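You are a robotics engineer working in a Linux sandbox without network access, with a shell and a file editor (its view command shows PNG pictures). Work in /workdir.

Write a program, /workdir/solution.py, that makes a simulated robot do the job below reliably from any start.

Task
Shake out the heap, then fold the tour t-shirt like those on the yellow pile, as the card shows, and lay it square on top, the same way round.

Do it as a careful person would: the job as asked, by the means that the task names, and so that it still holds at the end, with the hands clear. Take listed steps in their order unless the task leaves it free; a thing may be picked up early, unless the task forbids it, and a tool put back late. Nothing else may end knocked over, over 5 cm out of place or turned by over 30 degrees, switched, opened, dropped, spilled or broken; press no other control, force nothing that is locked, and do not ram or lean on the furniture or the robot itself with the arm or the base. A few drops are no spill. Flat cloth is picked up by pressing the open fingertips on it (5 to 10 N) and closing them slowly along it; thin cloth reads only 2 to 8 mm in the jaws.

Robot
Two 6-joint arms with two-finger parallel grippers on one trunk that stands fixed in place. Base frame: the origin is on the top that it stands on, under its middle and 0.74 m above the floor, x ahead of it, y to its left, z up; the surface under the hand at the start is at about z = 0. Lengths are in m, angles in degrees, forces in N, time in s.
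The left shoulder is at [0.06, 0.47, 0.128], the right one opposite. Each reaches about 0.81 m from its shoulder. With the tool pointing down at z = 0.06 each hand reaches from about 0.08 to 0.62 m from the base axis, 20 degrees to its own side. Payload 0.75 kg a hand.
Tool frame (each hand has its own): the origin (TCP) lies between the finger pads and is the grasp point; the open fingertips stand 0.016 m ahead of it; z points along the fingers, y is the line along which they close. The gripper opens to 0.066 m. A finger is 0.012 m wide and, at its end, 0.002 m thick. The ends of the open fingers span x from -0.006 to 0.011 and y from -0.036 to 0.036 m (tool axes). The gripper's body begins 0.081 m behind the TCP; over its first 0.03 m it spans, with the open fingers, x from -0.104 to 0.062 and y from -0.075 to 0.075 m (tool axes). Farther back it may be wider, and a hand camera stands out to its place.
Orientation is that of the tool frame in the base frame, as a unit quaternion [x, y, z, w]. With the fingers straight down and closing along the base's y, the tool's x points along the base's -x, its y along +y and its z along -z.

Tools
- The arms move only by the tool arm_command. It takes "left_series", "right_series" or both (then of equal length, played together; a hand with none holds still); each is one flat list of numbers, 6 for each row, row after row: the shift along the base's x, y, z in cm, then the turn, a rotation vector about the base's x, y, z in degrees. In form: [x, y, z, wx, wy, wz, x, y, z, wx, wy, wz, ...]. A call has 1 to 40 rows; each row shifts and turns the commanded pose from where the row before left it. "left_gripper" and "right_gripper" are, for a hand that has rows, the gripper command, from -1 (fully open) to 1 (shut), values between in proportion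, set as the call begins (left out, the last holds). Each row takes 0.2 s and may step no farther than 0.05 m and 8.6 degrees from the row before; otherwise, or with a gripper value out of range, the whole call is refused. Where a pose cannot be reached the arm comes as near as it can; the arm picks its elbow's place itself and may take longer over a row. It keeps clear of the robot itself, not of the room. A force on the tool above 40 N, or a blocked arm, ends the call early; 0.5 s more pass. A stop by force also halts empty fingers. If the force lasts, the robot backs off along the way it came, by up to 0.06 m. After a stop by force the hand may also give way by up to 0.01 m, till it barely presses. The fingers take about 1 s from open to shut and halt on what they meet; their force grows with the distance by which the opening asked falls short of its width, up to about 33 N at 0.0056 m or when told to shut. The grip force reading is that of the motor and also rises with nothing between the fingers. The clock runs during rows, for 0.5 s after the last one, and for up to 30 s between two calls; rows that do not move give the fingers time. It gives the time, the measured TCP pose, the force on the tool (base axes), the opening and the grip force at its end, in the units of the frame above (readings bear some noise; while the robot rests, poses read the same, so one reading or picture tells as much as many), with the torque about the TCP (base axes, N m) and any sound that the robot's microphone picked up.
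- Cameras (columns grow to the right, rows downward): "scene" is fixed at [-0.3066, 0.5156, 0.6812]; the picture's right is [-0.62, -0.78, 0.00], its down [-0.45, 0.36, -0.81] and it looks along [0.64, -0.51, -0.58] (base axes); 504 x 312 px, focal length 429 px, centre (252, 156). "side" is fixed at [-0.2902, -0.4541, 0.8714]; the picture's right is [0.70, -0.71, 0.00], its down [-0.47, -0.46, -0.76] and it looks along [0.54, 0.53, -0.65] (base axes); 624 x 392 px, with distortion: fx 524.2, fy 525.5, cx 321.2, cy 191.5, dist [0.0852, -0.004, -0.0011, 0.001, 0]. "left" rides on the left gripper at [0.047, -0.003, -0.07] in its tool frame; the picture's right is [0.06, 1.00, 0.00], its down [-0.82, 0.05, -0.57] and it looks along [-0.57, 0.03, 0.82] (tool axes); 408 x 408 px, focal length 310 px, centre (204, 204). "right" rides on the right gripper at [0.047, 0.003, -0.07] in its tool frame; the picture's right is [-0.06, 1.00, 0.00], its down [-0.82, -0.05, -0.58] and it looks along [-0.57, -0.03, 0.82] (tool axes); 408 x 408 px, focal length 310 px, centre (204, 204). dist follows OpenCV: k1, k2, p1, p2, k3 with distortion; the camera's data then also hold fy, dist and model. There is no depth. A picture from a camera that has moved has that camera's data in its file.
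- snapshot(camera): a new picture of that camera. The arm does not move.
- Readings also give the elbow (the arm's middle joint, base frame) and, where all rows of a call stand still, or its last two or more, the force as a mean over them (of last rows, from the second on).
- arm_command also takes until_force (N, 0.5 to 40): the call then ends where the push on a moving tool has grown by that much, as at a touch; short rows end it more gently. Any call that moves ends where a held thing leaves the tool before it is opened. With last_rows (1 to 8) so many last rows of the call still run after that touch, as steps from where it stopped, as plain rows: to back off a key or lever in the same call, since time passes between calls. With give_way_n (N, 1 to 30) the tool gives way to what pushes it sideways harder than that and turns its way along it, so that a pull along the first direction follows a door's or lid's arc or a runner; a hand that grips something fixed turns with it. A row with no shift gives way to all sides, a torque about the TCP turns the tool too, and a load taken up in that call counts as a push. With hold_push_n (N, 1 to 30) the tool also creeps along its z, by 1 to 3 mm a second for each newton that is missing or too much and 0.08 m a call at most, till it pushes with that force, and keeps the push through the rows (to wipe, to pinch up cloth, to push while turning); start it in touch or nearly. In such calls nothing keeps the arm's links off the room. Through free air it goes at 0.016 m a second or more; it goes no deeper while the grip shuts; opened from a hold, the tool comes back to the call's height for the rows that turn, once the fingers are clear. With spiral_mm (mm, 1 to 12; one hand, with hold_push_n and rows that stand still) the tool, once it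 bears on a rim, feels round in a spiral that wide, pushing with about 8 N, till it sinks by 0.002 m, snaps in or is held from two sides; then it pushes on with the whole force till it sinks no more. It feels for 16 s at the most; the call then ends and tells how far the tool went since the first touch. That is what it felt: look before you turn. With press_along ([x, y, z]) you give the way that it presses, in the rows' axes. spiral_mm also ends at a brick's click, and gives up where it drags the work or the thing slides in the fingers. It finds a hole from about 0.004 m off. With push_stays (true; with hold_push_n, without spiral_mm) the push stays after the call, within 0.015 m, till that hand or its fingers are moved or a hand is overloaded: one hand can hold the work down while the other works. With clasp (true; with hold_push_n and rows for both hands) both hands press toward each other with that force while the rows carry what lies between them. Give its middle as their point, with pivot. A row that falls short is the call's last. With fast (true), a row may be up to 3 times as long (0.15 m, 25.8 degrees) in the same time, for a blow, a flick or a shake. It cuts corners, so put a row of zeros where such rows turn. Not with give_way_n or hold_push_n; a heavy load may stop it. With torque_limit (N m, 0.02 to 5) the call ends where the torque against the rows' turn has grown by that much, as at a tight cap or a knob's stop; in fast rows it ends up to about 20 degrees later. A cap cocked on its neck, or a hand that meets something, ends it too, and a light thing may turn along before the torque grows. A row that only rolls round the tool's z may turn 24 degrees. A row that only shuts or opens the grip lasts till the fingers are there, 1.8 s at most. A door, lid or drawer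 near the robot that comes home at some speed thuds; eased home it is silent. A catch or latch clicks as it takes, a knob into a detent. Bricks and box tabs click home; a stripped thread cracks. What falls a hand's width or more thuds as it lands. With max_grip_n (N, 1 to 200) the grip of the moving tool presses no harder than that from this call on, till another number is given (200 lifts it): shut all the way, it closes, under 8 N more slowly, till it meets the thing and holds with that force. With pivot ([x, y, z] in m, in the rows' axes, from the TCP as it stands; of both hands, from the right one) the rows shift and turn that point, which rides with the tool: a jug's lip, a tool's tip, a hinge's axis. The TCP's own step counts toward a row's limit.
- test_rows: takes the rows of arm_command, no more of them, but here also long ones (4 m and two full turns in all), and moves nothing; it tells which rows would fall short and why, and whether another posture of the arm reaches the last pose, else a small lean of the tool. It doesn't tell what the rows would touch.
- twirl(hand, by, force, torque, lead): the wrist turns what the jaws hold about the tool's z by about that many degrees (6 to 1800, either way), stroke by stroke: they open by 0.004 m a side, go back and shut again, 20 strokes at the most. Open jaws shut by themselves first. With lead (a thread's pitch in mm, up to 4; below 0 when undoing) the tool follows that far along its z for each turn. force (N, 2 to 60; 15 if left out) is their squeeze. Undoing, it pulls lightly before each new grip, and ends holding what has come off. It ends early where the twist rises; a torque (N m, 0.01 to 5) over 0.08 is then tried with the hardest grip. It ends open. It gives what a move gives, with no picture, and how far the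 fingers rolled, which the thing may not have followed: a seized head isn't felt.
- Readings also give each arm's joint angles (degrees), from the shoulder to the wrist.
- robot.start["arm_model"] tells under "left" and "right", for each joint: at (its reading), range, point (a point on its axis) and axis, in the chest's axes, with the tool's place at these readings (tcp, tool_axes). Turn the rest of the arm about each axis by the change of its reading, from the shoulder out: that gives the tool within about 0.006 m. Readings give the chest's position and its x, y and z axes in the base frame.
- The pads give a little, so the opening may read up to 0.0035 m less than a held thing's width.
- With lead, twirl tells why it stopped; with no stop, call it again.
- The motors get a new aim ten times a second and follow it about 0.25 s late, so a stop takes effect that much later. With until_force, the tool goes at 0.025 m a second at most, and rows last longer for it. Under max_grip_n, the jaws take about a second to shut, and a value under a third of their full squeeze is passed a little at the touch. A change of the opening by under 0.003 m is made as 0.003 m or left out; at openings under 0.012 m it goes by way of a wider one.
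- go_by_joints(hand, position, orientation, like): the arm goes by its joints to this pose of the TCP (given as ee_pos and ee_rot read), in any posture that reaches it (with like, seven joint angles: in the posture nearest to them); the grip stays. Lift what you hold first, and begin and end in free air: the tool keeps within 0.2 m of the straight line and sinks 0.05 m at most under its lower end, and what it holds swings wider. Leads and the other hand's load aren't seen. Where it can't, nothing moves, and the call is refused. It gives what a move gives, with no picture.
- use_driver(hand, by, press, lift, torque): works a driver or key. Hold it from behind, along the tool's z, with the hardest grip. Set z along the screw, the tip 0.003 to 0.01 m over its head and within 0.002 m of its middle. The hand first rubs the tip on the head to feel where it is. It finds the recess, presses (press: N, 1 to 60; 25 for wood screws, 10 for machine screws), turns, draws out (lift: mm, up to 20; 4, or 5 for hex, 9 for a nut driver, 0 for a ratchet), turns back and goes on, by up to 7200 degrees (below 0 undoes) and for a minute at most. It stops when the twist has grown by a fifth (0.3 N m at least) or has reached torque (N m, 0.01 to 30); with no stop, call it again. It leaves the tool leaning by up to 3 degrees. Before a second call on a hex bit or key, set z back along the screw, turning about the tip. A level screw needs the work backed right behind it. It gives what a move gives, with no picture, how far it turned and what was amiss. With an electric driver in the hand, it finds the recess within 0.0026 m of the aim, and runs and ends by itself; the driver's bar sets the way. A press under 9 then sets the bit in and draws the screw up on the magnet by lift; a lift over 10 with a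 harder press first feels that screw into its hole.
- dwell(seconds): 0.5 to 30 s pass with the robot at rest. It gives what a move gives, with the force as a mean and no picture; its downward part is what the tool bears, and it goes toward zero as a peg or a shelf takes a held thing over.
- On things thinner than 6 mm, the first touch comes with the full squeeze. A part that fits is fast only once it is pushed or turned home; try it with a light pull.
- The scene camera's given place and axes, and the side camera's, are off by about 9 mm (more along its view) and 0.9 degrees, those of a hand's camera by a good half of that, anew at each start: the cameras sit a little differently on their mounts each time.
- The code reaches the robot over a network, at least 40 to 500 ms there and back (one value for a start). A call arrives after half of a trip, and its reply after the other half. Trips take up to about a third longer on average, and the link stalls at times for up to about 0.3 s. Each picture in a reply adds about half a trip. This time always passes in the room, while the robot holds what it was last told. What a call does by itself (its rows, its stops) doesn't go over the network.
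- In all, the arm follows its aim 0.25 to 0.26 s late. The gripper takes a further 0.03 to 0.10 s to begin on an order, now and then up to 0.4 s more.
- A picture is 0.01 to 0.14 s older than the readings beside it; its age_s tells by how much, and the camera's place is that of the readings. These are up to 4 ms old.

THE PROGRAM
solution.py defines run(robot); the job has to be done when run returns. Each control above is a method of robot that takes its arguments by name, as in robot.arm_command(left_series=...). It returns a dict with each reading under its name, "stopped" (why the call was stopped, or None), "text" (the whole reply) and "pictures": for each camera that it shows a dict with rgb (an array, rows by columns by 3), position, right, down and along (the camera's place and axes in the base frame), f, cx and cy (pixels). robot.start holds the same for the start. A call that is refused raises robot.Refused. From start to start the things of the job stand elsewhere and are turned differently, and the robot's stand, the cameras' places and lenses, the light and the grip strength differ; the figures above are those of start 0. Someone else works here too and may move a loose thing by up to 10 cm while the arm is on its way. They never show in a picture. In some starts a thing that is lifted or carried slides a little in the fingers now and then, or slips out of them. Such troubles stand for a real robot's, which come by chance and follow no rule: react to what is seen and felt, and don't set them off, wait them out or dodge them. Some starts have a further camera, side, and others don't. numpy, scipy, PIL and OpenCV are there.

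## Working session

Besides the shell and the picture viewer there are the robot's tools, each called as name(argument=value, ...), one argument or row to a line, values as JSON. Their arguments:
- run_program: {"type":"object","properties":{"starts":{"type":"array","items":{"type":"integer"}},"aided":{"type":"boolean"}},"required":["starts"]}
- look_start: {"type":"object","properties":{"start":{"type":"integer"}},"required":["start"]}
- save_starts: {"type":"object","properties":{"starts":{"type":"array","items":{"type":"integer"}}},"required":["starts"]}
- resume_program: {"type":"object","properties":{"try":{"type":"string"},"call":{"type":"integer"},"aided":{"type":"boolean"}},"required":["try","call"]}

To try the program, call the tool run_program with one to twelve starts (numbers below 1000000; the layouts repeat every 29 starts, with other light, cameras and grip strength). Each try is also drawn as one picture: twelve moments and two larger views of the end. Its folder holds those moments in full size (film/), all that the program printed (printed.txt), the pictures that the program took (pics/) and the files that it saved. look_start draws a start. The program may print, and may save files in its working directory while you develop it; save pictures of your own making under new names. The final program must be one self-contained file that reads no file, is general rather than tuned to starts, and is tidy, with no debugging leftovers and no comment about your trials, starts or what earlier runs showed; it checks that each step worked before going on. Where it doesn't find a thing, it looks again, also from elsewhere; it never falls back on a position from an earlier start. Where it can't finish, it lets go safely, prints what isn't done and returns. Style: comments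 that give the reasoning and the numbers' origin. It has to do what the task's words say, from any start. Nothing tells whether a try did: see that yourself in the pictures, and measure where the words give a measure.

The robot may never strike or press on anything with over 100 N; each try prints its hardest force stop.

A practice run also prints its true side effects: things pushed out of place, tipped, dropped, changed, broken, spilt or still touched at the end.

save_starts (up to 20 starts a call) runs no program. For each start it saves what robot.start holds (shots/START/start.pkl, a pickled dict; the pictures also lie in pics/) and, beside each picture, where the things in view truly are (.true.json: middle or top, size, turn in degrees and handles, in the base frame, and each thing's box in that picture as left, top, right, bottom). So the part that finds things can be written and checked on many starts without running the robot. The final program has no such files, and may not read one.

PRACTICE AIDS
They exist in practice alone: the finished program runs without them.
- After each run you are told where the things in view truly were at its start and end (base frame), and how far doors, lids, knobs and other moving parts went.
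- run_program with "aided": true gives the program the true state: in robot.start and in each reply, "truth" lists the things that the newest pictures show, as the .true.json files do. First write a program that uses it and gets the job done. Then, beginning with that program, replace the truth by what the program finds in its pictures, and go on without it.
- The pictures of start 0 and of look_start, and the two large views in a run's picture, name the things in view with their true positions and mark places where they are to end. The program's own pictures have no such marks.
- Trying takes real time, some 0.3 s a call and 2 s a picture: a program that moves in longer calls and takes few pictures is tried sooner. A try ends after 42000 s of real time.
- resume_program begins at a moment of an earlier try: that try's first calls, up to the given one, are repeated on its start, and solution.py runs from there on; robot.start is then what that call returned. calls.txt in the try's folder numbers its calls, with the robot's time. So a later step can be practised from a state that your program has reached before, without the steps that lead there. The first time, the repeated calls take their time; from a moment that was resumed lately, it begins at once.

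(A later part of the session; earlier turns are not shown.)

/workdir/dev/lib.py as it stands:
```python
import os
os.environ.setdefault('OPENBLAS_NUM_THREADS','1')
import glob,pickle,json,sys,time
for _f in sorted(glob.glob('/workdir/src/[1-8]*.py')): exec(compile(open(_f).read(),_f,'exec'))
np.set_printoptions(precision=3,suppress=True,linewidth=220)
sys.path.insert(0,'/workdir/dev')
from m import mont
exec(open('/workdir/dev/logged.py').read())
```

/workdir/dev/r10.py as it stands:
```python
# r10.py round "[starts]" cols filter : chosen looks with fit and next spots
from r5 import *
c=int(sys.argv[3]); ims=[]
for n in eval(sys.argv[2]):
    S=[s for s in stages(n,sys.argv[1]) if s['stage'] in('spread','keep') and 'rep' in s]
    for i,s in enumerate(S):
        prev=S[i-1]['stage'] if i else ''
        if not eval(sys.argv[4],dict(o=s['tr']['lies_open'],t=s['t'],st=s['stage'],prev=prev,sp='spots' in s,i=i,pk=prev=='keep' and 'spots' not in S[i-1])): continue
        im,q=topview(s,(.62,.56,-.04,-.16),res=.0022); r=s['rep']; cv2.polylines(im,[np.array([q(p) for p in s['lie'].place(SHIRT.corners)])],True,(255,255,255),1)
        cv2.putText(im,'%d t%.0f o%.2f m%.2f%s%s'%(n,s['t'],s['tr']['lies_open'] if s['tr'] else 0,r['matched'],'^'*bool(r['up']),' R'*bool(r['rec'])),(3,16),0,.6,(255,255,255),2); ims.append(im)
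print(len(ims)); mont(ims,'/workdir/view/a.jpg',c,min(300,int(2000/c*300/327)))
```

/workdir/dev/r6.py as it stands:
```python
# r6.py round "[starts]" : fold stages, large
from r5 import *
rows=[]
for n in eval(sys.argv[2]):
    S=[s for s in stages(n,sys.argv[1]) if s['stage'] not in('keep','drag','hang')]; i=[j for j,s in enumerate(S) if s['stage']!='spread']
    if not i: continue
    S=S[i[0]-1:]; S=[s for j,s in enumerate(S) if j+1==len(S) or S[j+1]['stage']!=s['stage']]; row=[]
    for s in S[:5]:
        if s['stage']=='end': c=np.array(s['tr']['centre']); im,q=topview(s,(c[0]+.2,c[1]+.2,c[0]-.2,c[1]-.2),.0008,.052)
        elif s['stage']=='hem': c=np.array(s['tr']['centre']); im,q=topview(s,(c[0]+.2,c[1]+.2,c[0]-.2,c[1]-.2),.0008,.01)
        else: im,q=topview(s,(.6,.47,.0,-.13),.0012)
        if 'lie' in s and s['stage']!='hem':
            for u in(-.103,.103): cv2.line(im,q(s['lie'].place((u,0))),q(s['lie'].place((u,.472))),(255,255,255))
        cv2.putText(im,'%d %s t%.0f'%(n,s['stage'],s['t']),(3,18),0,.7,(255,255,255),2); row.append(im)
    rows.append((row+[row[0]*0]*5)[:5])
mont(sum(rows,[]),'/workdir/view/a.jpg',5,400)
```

```bash
cd /workdir/dev; python3 rl.py 010; python3 r6.py 010 "[1,2,8,11]"; cat r3.py r5.py card.py
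```

```text
== 0 wall 84 min sim 260: cal(1516,0.27) 22:P[l8.7] L[ 0.21] m0.17 tip 39:P[l2.2] 51:P[r2.2] L[keep 0.52] m0.43 L[ 0.52] m0.45 shoulder 75:P[l2.2] 87:P[r2.2] L[keep 0.48] m0.26 L[ 0.49] m0.26 tip 110:P[l3.1] 131:P[r3.4] L[keep 0.47] m0.37 L[ 0.47] m0.36 tip 155:P[l2.8] 167:P[r2.2] L[keep 0.53] m0.29^ L[ 0.53] m0.41^ tip 193:P[l2.2] 206:P[r3.7] L[keep 0.62] m0.36 L[ 0.62] m0.36 shoulder 230:P[l2.2] 242:P[r2.2] L[keep 0.53] m0.27 L[ 0.53] m0.24
== 1 wall 61 min sim 212: cal(1602,0.27) 27:P[l8.5] L[ 0.25] m0.22 tip 45:P[l2.2] 58:P[r2.2] L[keep 0.51] m0.47 79:P[l1.9] L[ 0.88] m0.93^ side 103:P[l2.6 r2.6] L[ 0.96] m1.30 128:P[l2.6 r2.2] L[side- 0.69] m0.70 [-17, -5, -2, -5, -6] 148:P[l3.3 r1.9] L[side1 0.49] m0.26 [14, 11, 6, -4, -13] 166:P[l3.3 r3.0] L[drag 0.41] L[hem 0.28] size 251 off 27 190:P[l4.1 r3.3] L[hang 0.16] T(the print does not show on top) L[end 0.25]
== 2 wall 83 min sim 287: cal(1730,0.25) 24:P[l9.5] L[ 0.23] m0.26 tip 41:P[l4.0] 54:P[r2.2] L[keep 0.45] m0.45 L[ 0.45] m0.49 tip 78:P[l2.2] 99:P[r1.8] L[keep 0.35] m0.22 L[ 0.35] m0.24 tip 125:P[l1.8] 138:P[r2.5] L[keep 0.71] m0.35 L[ 0.71] m0.36 side 163:P[l2.5 r2.2] L[ 0.76] m0.73^ side 186:P[l2.5 r2.2] L[ 0.94] m1.09 211:P[l2.0 r2.7] L[side- 0.70] m0.70 [-12, -9, -1, -1, 1] 227:P[l2.7 r2.2] L[side1 0.48] m0.29 [4, 1, -3, -10, -14] 244:P[l3.2 r2.0] L[drag 0.39] L[hem 0.26] size 243 off 17 267:P[l3.5 r2.0] L[hang 0.14] T(the print does not show on top) L[end 0.20]
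== 3 wall 65 min sim 254: cal(1758,0.31) 27:P[l9.7] L[ 0.24] m0.24 tip 45:P[l2.5] 58:P[r2.3] L[keep 0.56] m0.47 78:P[l2.3] L[ 0.89] m0.80^ side 103:P[l3.2 r0.0] T(the cloth is not held) L[ 0.90] m0.78^ side 116:P[l2.5 r2.2] L[ 0.93] m1.07 side 141:P[l2.7 r2.5] L[ 0.97] m1.10 side 166:P[l2.7 r2.2] L[ 0.97] m1.07 side 190:P[l2.9 r2.3] L[ 0.98] m1.05 215:P[l2.2 r2.3] L[side- 0.72] m0.77 [8, 3, -1, -6, -12] 233:P[l2.7 r2.7] L[side1 0.51] m0.23 [15, 10, 2, -11, -22] STOP(stopped in row 20 (left hand): the arm w) 249:P[l33.7 r33.7] T(a hand met something on its way to the c) L[ 0.51] m0.43
== 5 wall 85 min sim 289: cal(1649,0.26) 26:P[l8.5] L[ 0.20] m0.21 tip 44:P[l2.2] 57:P[r2.2] L[keep 0.54] m0.29 L[ 0.53] m0.32 tip 84:P[l2.5] 97:P[r3.7] L[keep 0.55] m0.52 L[ 0.56] m0.50 shoulder 125:P[l2.5] 138:P[r2.2] L[keep 0.61] m0.29^ L[ 0.61] m0.31^ shoulder 166:P[l2.0] 184:P[r3.5] L[keep 0.65] m0.42 L[ 0.65] m0.43 shoulder 211:P[l2.5] 224:P[r3.7] L[keep 0.37] m0.32 L[ 0.37] m0.31 tip 255:P[l2.2] 269:P[r3.2] L[keep 0.52] m0.37 L[ 0.53] m0.25
== 6 wall 82 min sim 280: cal(1463,0.37) 26:P[l9.6] L[ 0.24] m0.28 tip 43:P[l2.6] 56:P[r2.9] L[keep 0.56] m0.52 L[ 0.56] m0.56 shoulder 84:P[l2.2] 96:P[r2.4] L[keep 0.54] m0.32 L[ 0.54] m0.28 tip 124:P[l2.2] 137:P[r2.9] L[keep 0.65] m0.39^ L[ 0.66] m0.55^ shoulder 164:P[l2.9] 177:P[r1.9] L[keep 0.58] m0.42 197:P[l2.2] L[ 0.83] m0.68^ side 223:P[l2.6 r1.9] L[ 0.82] m0.69^ shoulder 247:P[l2.2] 260:P[r2.2] L[keep 0.59] m0.27 L[ 0.59] m0.27
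== 8 wall 69 min sim 217: cal(1568,0.31) 24:P[l9.7] L[ 0.21] m0.26 tip 42:P[l2.6] 54:P[r2.4] L[keep 0.56] m0.48 L[ 0.56] m0.50 shoulder 79:P[l2.6] 92:P[r2.2] L[keep 0.59] m0.47^ 111:P[l2.4] L[ 0.92] m1.00 134:P[l2.4 r2.4] L[side- 0.70] m0.66 [-13, -10, 0, 6, 5] 152:P[l2.6 r2.6] L[side1 0.48] m0.24 [16, 12, 7, -2, -6] 169:P[l1.7 r2.6] L[drag 0.40] L[hem 0.28] size 248 off 7 193:P[l4.4 r7.7] L[hang 0.09] [33.0, -15.0, 51.0, 35.0, 3.0] L[end 0.22]
== 11 wall 74 min sim 265: cal(1549,0.29) 24:P[l8.0] L[ 0.27] m0.28 tip 40:P[l2.7] 53:P[r2.3] L[keep 0.70] m0.57 72:P[l2.7] L[ 0.91] m0.95^ side 95:P[l3.8 r2.3] L[ 0.90] m1.00 side 118:P[l2.3 r3.0] L[ 0.95] m1.17^ side 141:P[l2.3 r2.3] L[ 0.90] m0.80 side 169:P[l2.7 r1.5] L[ 0.98] m1.18 191:P[l2.3 r1.9] L[side- 0.75] m0.66 [-3, 8, 14, 16, 23] 208:P[l2.3 r1.9] L[side1 0.52] m0.18 [-8, -5, -1, 9, 13] 222:P[l2.7 r3.0] L[drag 0.44] L[hem 0.29] size 251 off 24 245:P[l3.0 r6.5] L[hang 0.10] [16.0, -17.0, 56.0, 22.0, -4.0] L[end 0.23]
== 18 wall 82 min sim 294: cal(1602,0.27) 24:P[l9.2] L[ 0.24] m0.25 tip 40:P[l3.2] 53:P[r2.2] L[keep 0.51] m0.56 73:P[l1.9] L[ 0.87] m0.99^ side 96:P[l1.5 r2.4] L[ 0.90] m0.90 side 120:P[l2.6 r2.0] L[ 0.95] m1.18 side 144:P[l3.1 r3.1] L[ 0.99] m1.21 168:P[l2.0 r2.6] L[side- 0.71] m0.72 [-10, 1, 3, 5, 4] 186:P[l2.9 r1.7] L[side1 0.50] m0.20 [-1, -5, -16, -25, -29] T(a side is not folded along its line) L[ 0.50] m0.38 tip 206:P[l3.7] 219:P[r2.4] L[keep 0.47] m0.37 L[ 0.48] m0.34 tip 244:P[l2.4] 257:P[r2.4] L[keep 0.59] m0.54 277:P[l2.0] L[ 0.84] m0.78^
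== 21 wall 80 min sim 266: cal(1384,0.32) 24:P[l9.7] L[ 0.21] m0.24 tip 42:P[l2.7] 54:P[r2.3] L[keep 0.61] m0.51 L[ 0.62] m0.57 shoulder 78:P[l2.1] 91:P[r2.6] L[keep 0.62] m0.48^ L[ 0.62] m0.51^ side 122:P[l2.6 r2.3] L[ 0.95] m1.19 145:P[l2.5 r2.3] L[side- 0.70] m0.49 [-21, -12, -2, 3, 3] 162:P[l2.5 r2.5] L[side1 0.49] m0.27 [30, 25, 17, 6, -2] T(a side is not folded along its line) L[ 0.49] m0.44 tip 181:P[l2.7] 193:P[r1.8] L[keep 0.51] m0.36 L[ 0.51] m0.37 tip 218:P[l2.9] 230:P[r2.3] L[keep 0.66] m0.73 250:P[l2.3] L[ 0.94] m1.22^
== 23 wall 78 min sim 281: cal(1650,0.33) 26:P[l9.5] L[ 0.21] m0.30 tip 43:P[l3.2] 56:P[r2.1] L[keep 0.66] m0.50 L[ 0.66] m0.55 shoulder 81:P[l2.1] 94:P[r1.5] L[keep 0.60] m0.35 L[ 0.60] m0.37 shoulder 119:P[l2.3] 132:P[r2.5] L[keep 0.59] m0.34 L[ 0.58] m0.35 shoulder 159:P[l2.9] 171:P[r1.7] L[keep 0.64] m0.47^ L[ 0.64] m0.50^ side 198:P[l2.7 r2.3] L[ 0.87] m0.77 side 221:P[l2.3 r2.5] L[ 0.95] m1.07 244:P[l2.3 r2.3] L[side- 0.74] m0.71 [4, 8, 7, 6, 2] 261:P[l2.5 r2.5] L[side1 0.49] m0.19 [15, 16, 12, 8, 5] STOP(stopped in row 16 (left hand): the arm w) 276:P[l34.0 r33.6] T(a hand met something on its way to the c) L[ 0.49] m0.44
== 28 wall 78 min sim 283: cal(1625,0.27) 22:P[l8.9] L[ 0.24] m0.32 tip 39:P[l3.0] 51:P[r3.0] L[keep 0.69] m0.64 70:P[l1.9] L[ 0.86] m0.79^ side 92:P[l1.6 r1.6] L[ 0.88] m0.91 side 114:P[l2.4 r2.2] L[ 0.93] m1.20 137:P[l1.6 r3.0] L[side- 0.70] m0.74 [-17, -2, 7, 15, 18] 153:P[l3.0 r2.4] L[side1 0.48] m0.19 [2, -1, -8, -10, -13] STOP(stopped in row 14 (left hand): the arm w) 167:P[l33.8 r34.0] T(a hand met something on its way to the c) L[ 0.48] m0.45 tip REACH 178:P[l3.5] 191:P[r0.0] T(the cloth is not held) L[ 0.45] m0.34 tip 201:P[l2.2] 213:P[r1.9] REACH L[keep 0.56] m0.42 L[ 0.57] m0.42 shoulder 237:P[l2.4] 249:P[r2.2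] L[keep 0.62] m0.48^ 268:P[l2.4] L[ 0.91] m0.97
# r3.py round "[starts]" : fold stages with lies and spots
from rl import *
def tipsof(sp):
    if 'xy' in sp: d=toward(sp['closing'])*sp['opening']/2; return sp['xy']-d,sp['xy']+d
    if 'tips' in sp: return sp['tips']
    return sp['inner'],sp['inner']+toward(sp['outward'])*sp['opening']
def stages(n,r):
    G=L(n,r); C=Calibration(['left','right','scene','side']); out=[]; P=[]; sp=None
    for k,t,w,a,rep in G:
        if k=='note' and a[0]=='cal': C.errors=rep['errors']; wood=rep['wood']
        if k=='arm_command': P=[]
        if k=='snapshot': P.append(C.correct(Picture(a['camera'],rep['pictures'][a['camera']])))
        if k=='note' and a[0]=='look': out.append(dict(stage=a[1],t=t,P=list(P),tr=rep.get('truth'),wood=wood))
        if k=='note' and a[0] in('spread','lie') and out: out[-1]['lie']=Lie(*rep['lie']); out[-1]['rep']=rep
        if k=='note' and a[0]=='spots' and out: out[-1].setdefault('spots',rep['spots']); sp=rep['spots']
        if k=='note' and a[0]=='pinch' and out and 'spots' in out[-1] and out[-1]['spots'] is sp and 'xy' not in list(sp.values())[0]:
            for h in sp:
                p=rep['pose'][h]; R=axes_of(h,p); c=p[:3]+R@[.002,0,TIP]; sp[h]['tips']=[(c+k*R[:,1]*sp[h]['opening']/2)[:2] for k in(-1,1)]
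    return out
def draw(n,s,z=.005,k=1):
    T=Top([(p,yellowness(p.rgb)-s['wood'][p.name]) for p in s['P'] if p.name in HANDS],z); im=cv2.resize(T.rgb[...,::-1].clip(0,255).astype(np.uint8),None,fx=k,fy=k,interpolation=cv2.INTER_CUBIC); q=lambda p:tuple(((map_cell(p)+.5)*k-.5).round().astype(int).tolist())
    if 'lie' in s: cv2.line(im,q(s['lie'].place((-.1,0))),q(s['lie'].place((.1,0))),(255,255,255)); cv2.line(im,q(s['lie'].origin),q(s['lie'].place((0,.472 if s['stage']!='hem' else -.23))),(255,255,255))
    for sp in s.get('spots',{}).values(): a,b=tipsof(sp); cv2.line(im,q(a),q(b),(0,200,0),2)
    if s['tr'] and 'own_corners' in s['tr']:
        for i,c in enumerate(s['tr']['own_corners']+[s['tr']['neck']]): cv2.circle(im,q(c),2,[(0,0,255),(255,0,255),(255,0,0),(255,255,0),(255,255,255)][i],-1)
    im=(im[70*k:400*k,90*k:470*k] if s['stage']!='end' else im[220*k:430*k,350*k:592*k]).copy(); cv2.putText(im,'%d %s t%.0f'%(n,s['stage'],s['t']),(3,14),0,.5,(255,255,255),1); return im
if __name__=='__main__':
    rows=[]
    for n in eval(sys.argv[2]):
        S=stages(n,sys.argv[1]); i=[j for j,s in enumerate(S) if s['stage']!='spread']
        if i: rows.append([draw(n,s,.045 if s['stage']=='end' else .005) for s in S[i[0]-1:][:6]])
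    k=max(map(len,rows)); mont([i for r in rows for i in (r+[r[0]*0]*k)[:k]],'/workdir/view/a.jpg',k,min(330,int(2000/k*330/380)))
# r5.py round "[starts]" : results of side lays (raw top views)
from r3 import *
def topview(s,box=(.62,.53,-.06,-.17),res=.001,z=.004,marks=True):
    x1,y1,x0,y0=box; sh=(int((x1-x0)/res),int((y1-y0)/res)); G=np.stack(np.meshgrid(x1-res*np.arange(sh[0]),y1-res*np.arange(sh[1]),indexing='ij'),-1); tot=np.zeros(sh,np.float32)+1e-9; im=np.zeros(sh+(3,),np.float32)
    for p in s['P']:
        if p.name not in HANDS: continue
        f=lambda a:p.onto(a,np.array([x1,y1,z]),(0,-res,0),(-res,0,0),sh); ex=yellowness(p.rgb)-s['wood'][p.name]
        w=(f(shrink(ex>-.11,3).astype(np.float32))>.99)+1e-4*(f(np.ones(ex.shape,np.float32))>.99); w=w*np.exp(-12*length(G-p.pos[:2])/p.pos[2])*1e6
        wood=np.median(p.rgb[abs(ex)<.04][:,0]) if (abs(ex)<.04).any() else 150
        im+=w[...,None]*f(p.rgb)*(165/wood); tot+=w
    im=(im/tot[...,None])[...,::-1].clip(0,255).astype(np.uint8).copy(); q=lambda p:(int(round((y1-p[1])/res)),int(round((x1-p[0])/res)))
    if marks and s['tr'] and 'own_corners' in s['tr']:
        for i,c in enumerate(s['tr']['own_corners']+[s['tr']['neck']]): cv2.circle(im,q(c),3,[(0,0,255),(255,0,255),(255,0,0),(255,255,0),(255,255,255)][i],-1)
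    if marks:
        for sp in s.get('spots',{}).values(): a,b=tipsof(sp); cv2.line(im,q(a),q(b),(0,160,0),2)
    return im,q
if __name__=='__main__':
    ims=[]
    for n in eval(sys.argv[2]):
        for s in stages(n,sys.argv[1]):
            if s['stage']=='spread' and 'rep' in s and eval(sys.argv[3],{'o':s['tr']['lies_open'],'t':s['t']}):
                im,q=topview(s,res=.0015); cv2.putText(im,'%d t%.0f %.2f'%(n,s['t'],s['tr']['lies_open']),(3,18),0,.7,(255,255,255),2); ims.append(im)
    print(len(ims)); c=int(sys.argv[4]); mont(ims,'/workdir/view/a.jpg',c,min(450,int(2000/c)))
from lib import *
acc=[]
for S in (0,2,5,12,13,25,7,10,28,21):
  st=pickle.load(open(f'shots/{S}/start.pkl','rb'))
  for c in ('scene','side'):
    p=Picture(c,st['pictures'][c]); f=blur(p.rgb,0.5)
    m=(f.min(2)>0.62*np.percentile(f.min(2),99)).astype('u1'); n,l,stt,_=cv2.connectedComponentsWithStats(m); k=1+stt[1:,4].argmax()
    hull=cv2.convexHull(cv2.findNonZero((l==k).astype('u1'))); q=cv2.approxPolyDP(hull,5,True)[:,0].astype('f4')
    if len(q)!=4 or q.min()<2 or q[:,0].max()>p.rgb.shape[1]-3: continue
    w=p.on_plane(q); q=q[np.argsort(np.arctan2(*(q-q.mean(0)).T[::-1]))]
    q=np.roll(q,-np.argmin(q@[1,1.]),0)
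    H=cv2.getPerspectiveTransform(q,np.float32([[0,0],[1260,0],[1260,900],[0,900]]))
    acc.append(cv2.warpPerspective(p.rgb,H,(1260,900),flags=cv2.INTER_CUBIC).astype('f4'))
ref=acc[0][...,2]; out=[]
for a in acc:
    try:
        cc,W=cv2.findTransformECC(blur(ref,4),blur(a[...,2],4),np.eye(3,dtype='f4'),cv2.MOTION_HOMOGRAPHY,(3,60,1e-5))
        if cc>0.85: out.append(cv2.warpPerspective(a,W,(1260,900),flags=cv2.WARP_INVERSE_MAP|cv2.INTER_LINEAR))
    except Exception as e: pass
print(len(acc),len(out)); A=np.median(out,0)[:620].astype('u1')
tiles=[]
for S in (11,18,28):
    log=pickle.load(open(f'runs/006_start{S}/log.pkl','rb')); P=[l for l in log if l[0]=='pic']
    st=pickle.load(open(f'shots/{S}/start.pkl','rb'))
    pics=[Picture(p[1],p[2]) for p in P[:16]]+[Picture(k,v) for k,v in st['pictures'].items()]
    cal=Calibration(['left','right','scene','side']); cal.fit(pics)
    pile=[t for t in json.load(open(f'shots/{S}/pics/000_scene.true.json'))['things'] if t['name'].startswith('folded')][0]
    R=rz(pile['yaw']); p=pics[11]; k=0.00075
    im=p.onto(p.rgb,at(pile['centre'],0.038)-R[:,0]*210*k+R[:,1]*210*k,R[:,0]*k,-R[:,1]*k,(420,420))
    cv2.rectangle(im,(int(210-.1075/k),int(210-.122/k)),(int(210+.1075/k),int(210+.122/k)),(0,0,255),1); tiles.append(im)
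cv2.imwrite('view/a.jpg',np.vstack([A,np.hstack(tiles)])[...,::-1])
```

View /workdir/view/a.jpg

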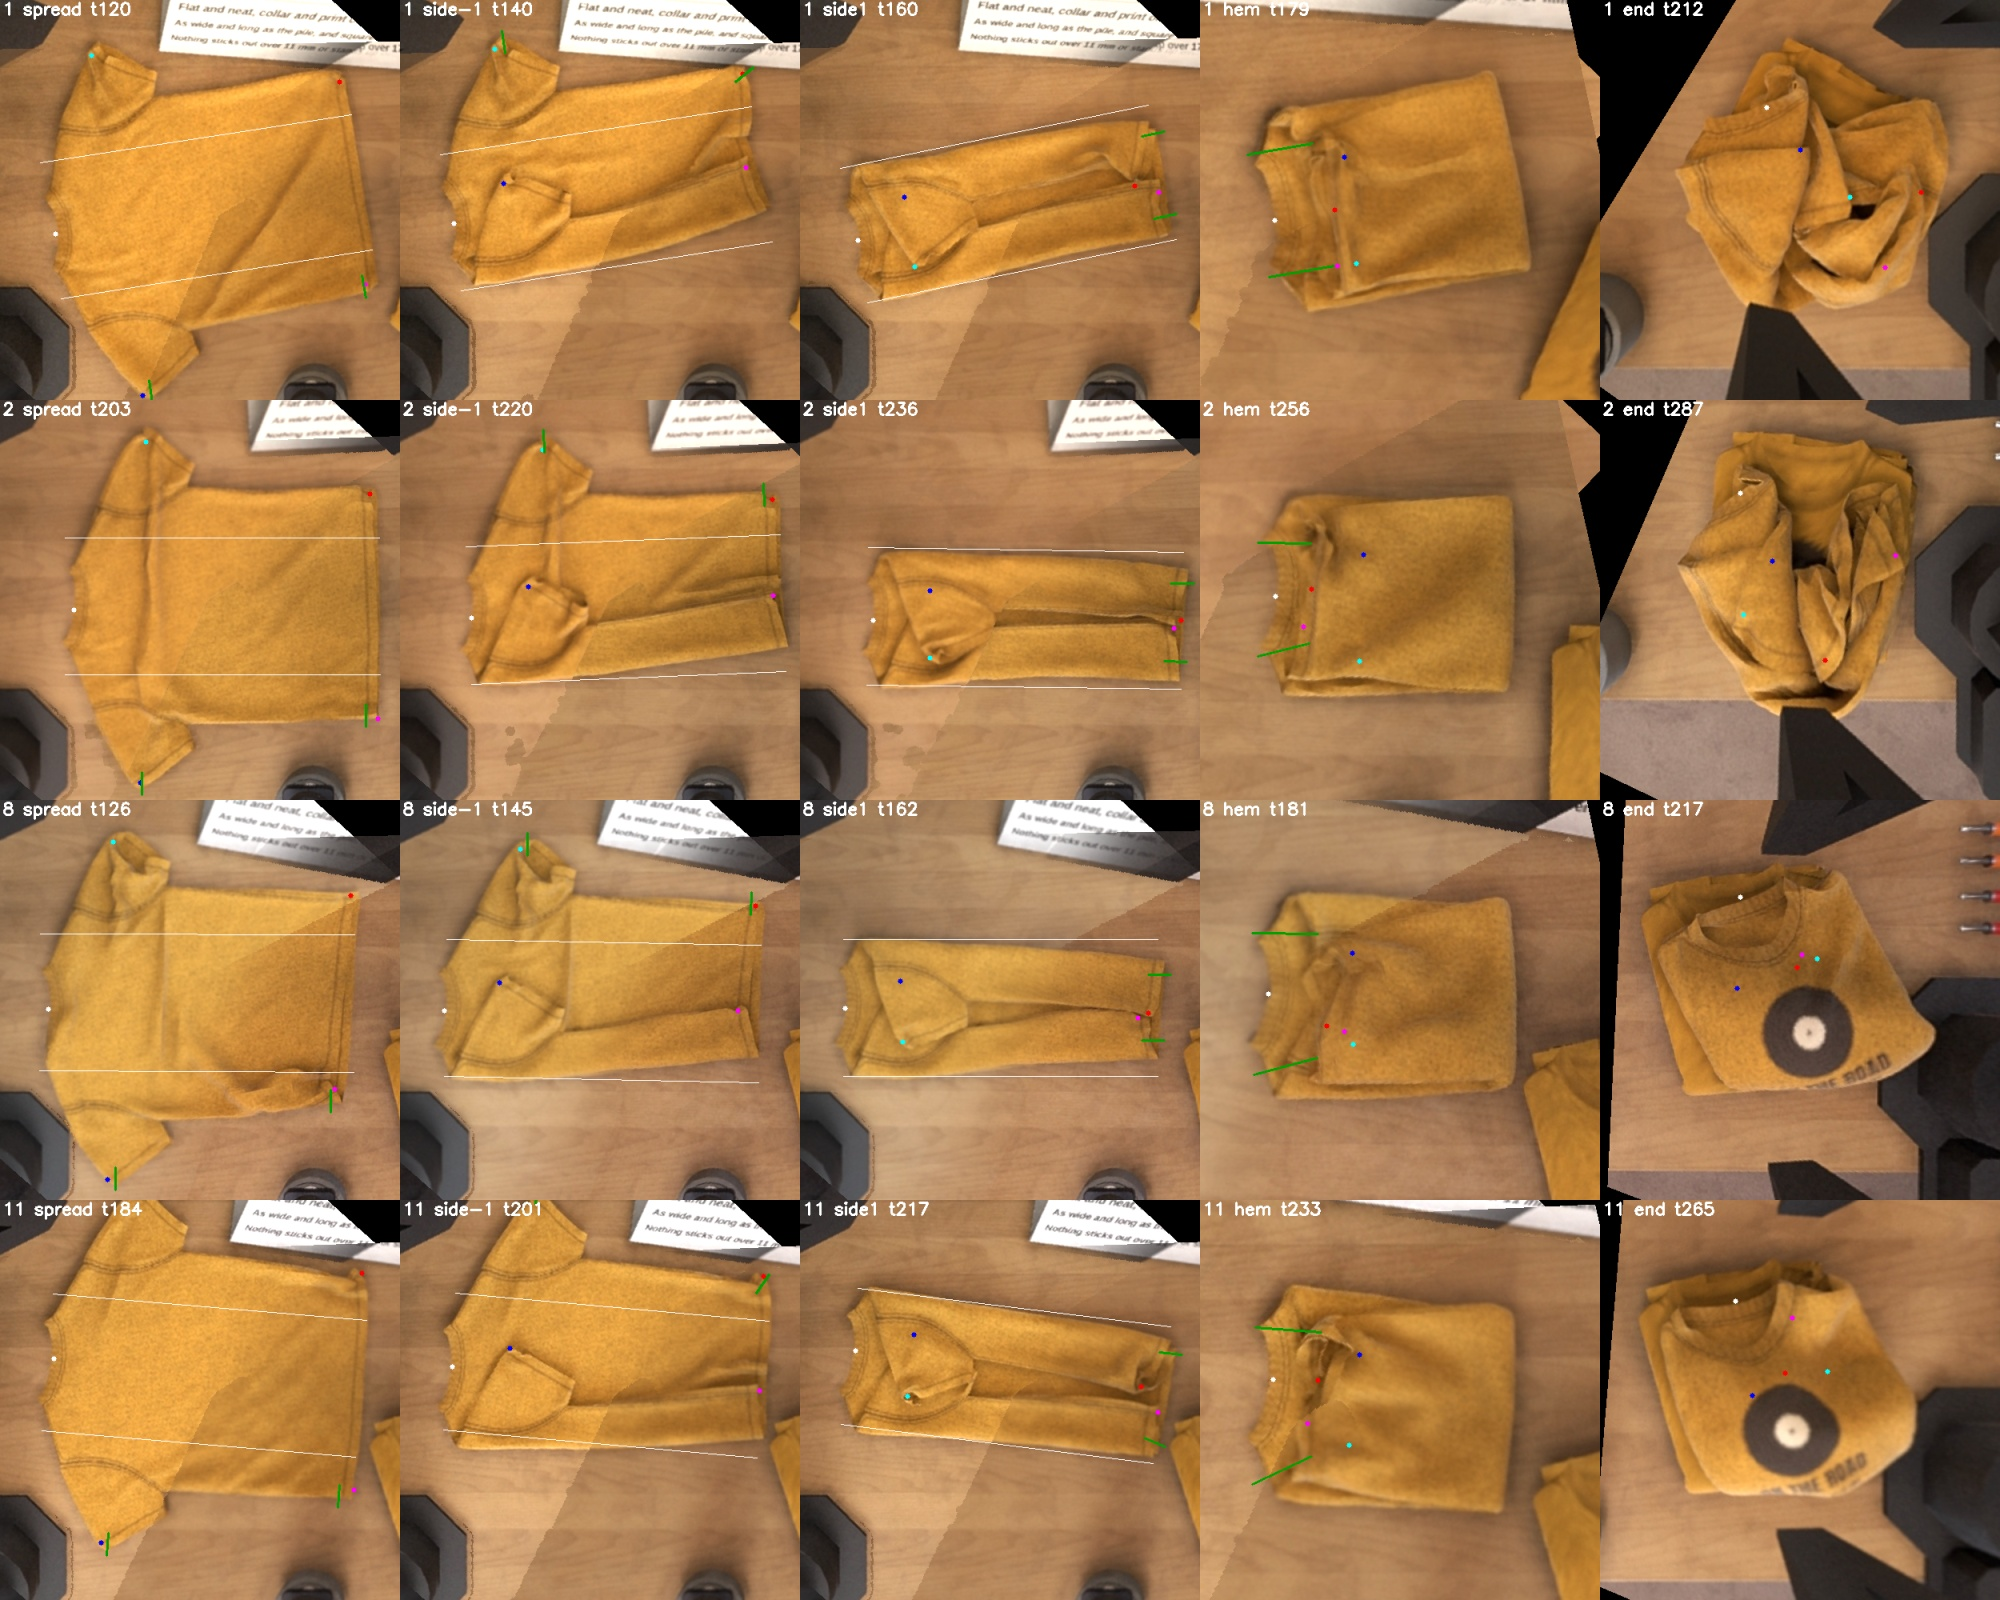

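```bash
cd /workdir/dev; python3 r10.py 010 "[0,1,2,3,5,6,8,11,18,21,23,28]" 8 "st=='keep'"; cp ../view/a.jpg ../view/b.jpg; python3 r11.py 010
```

```text
39
26
```

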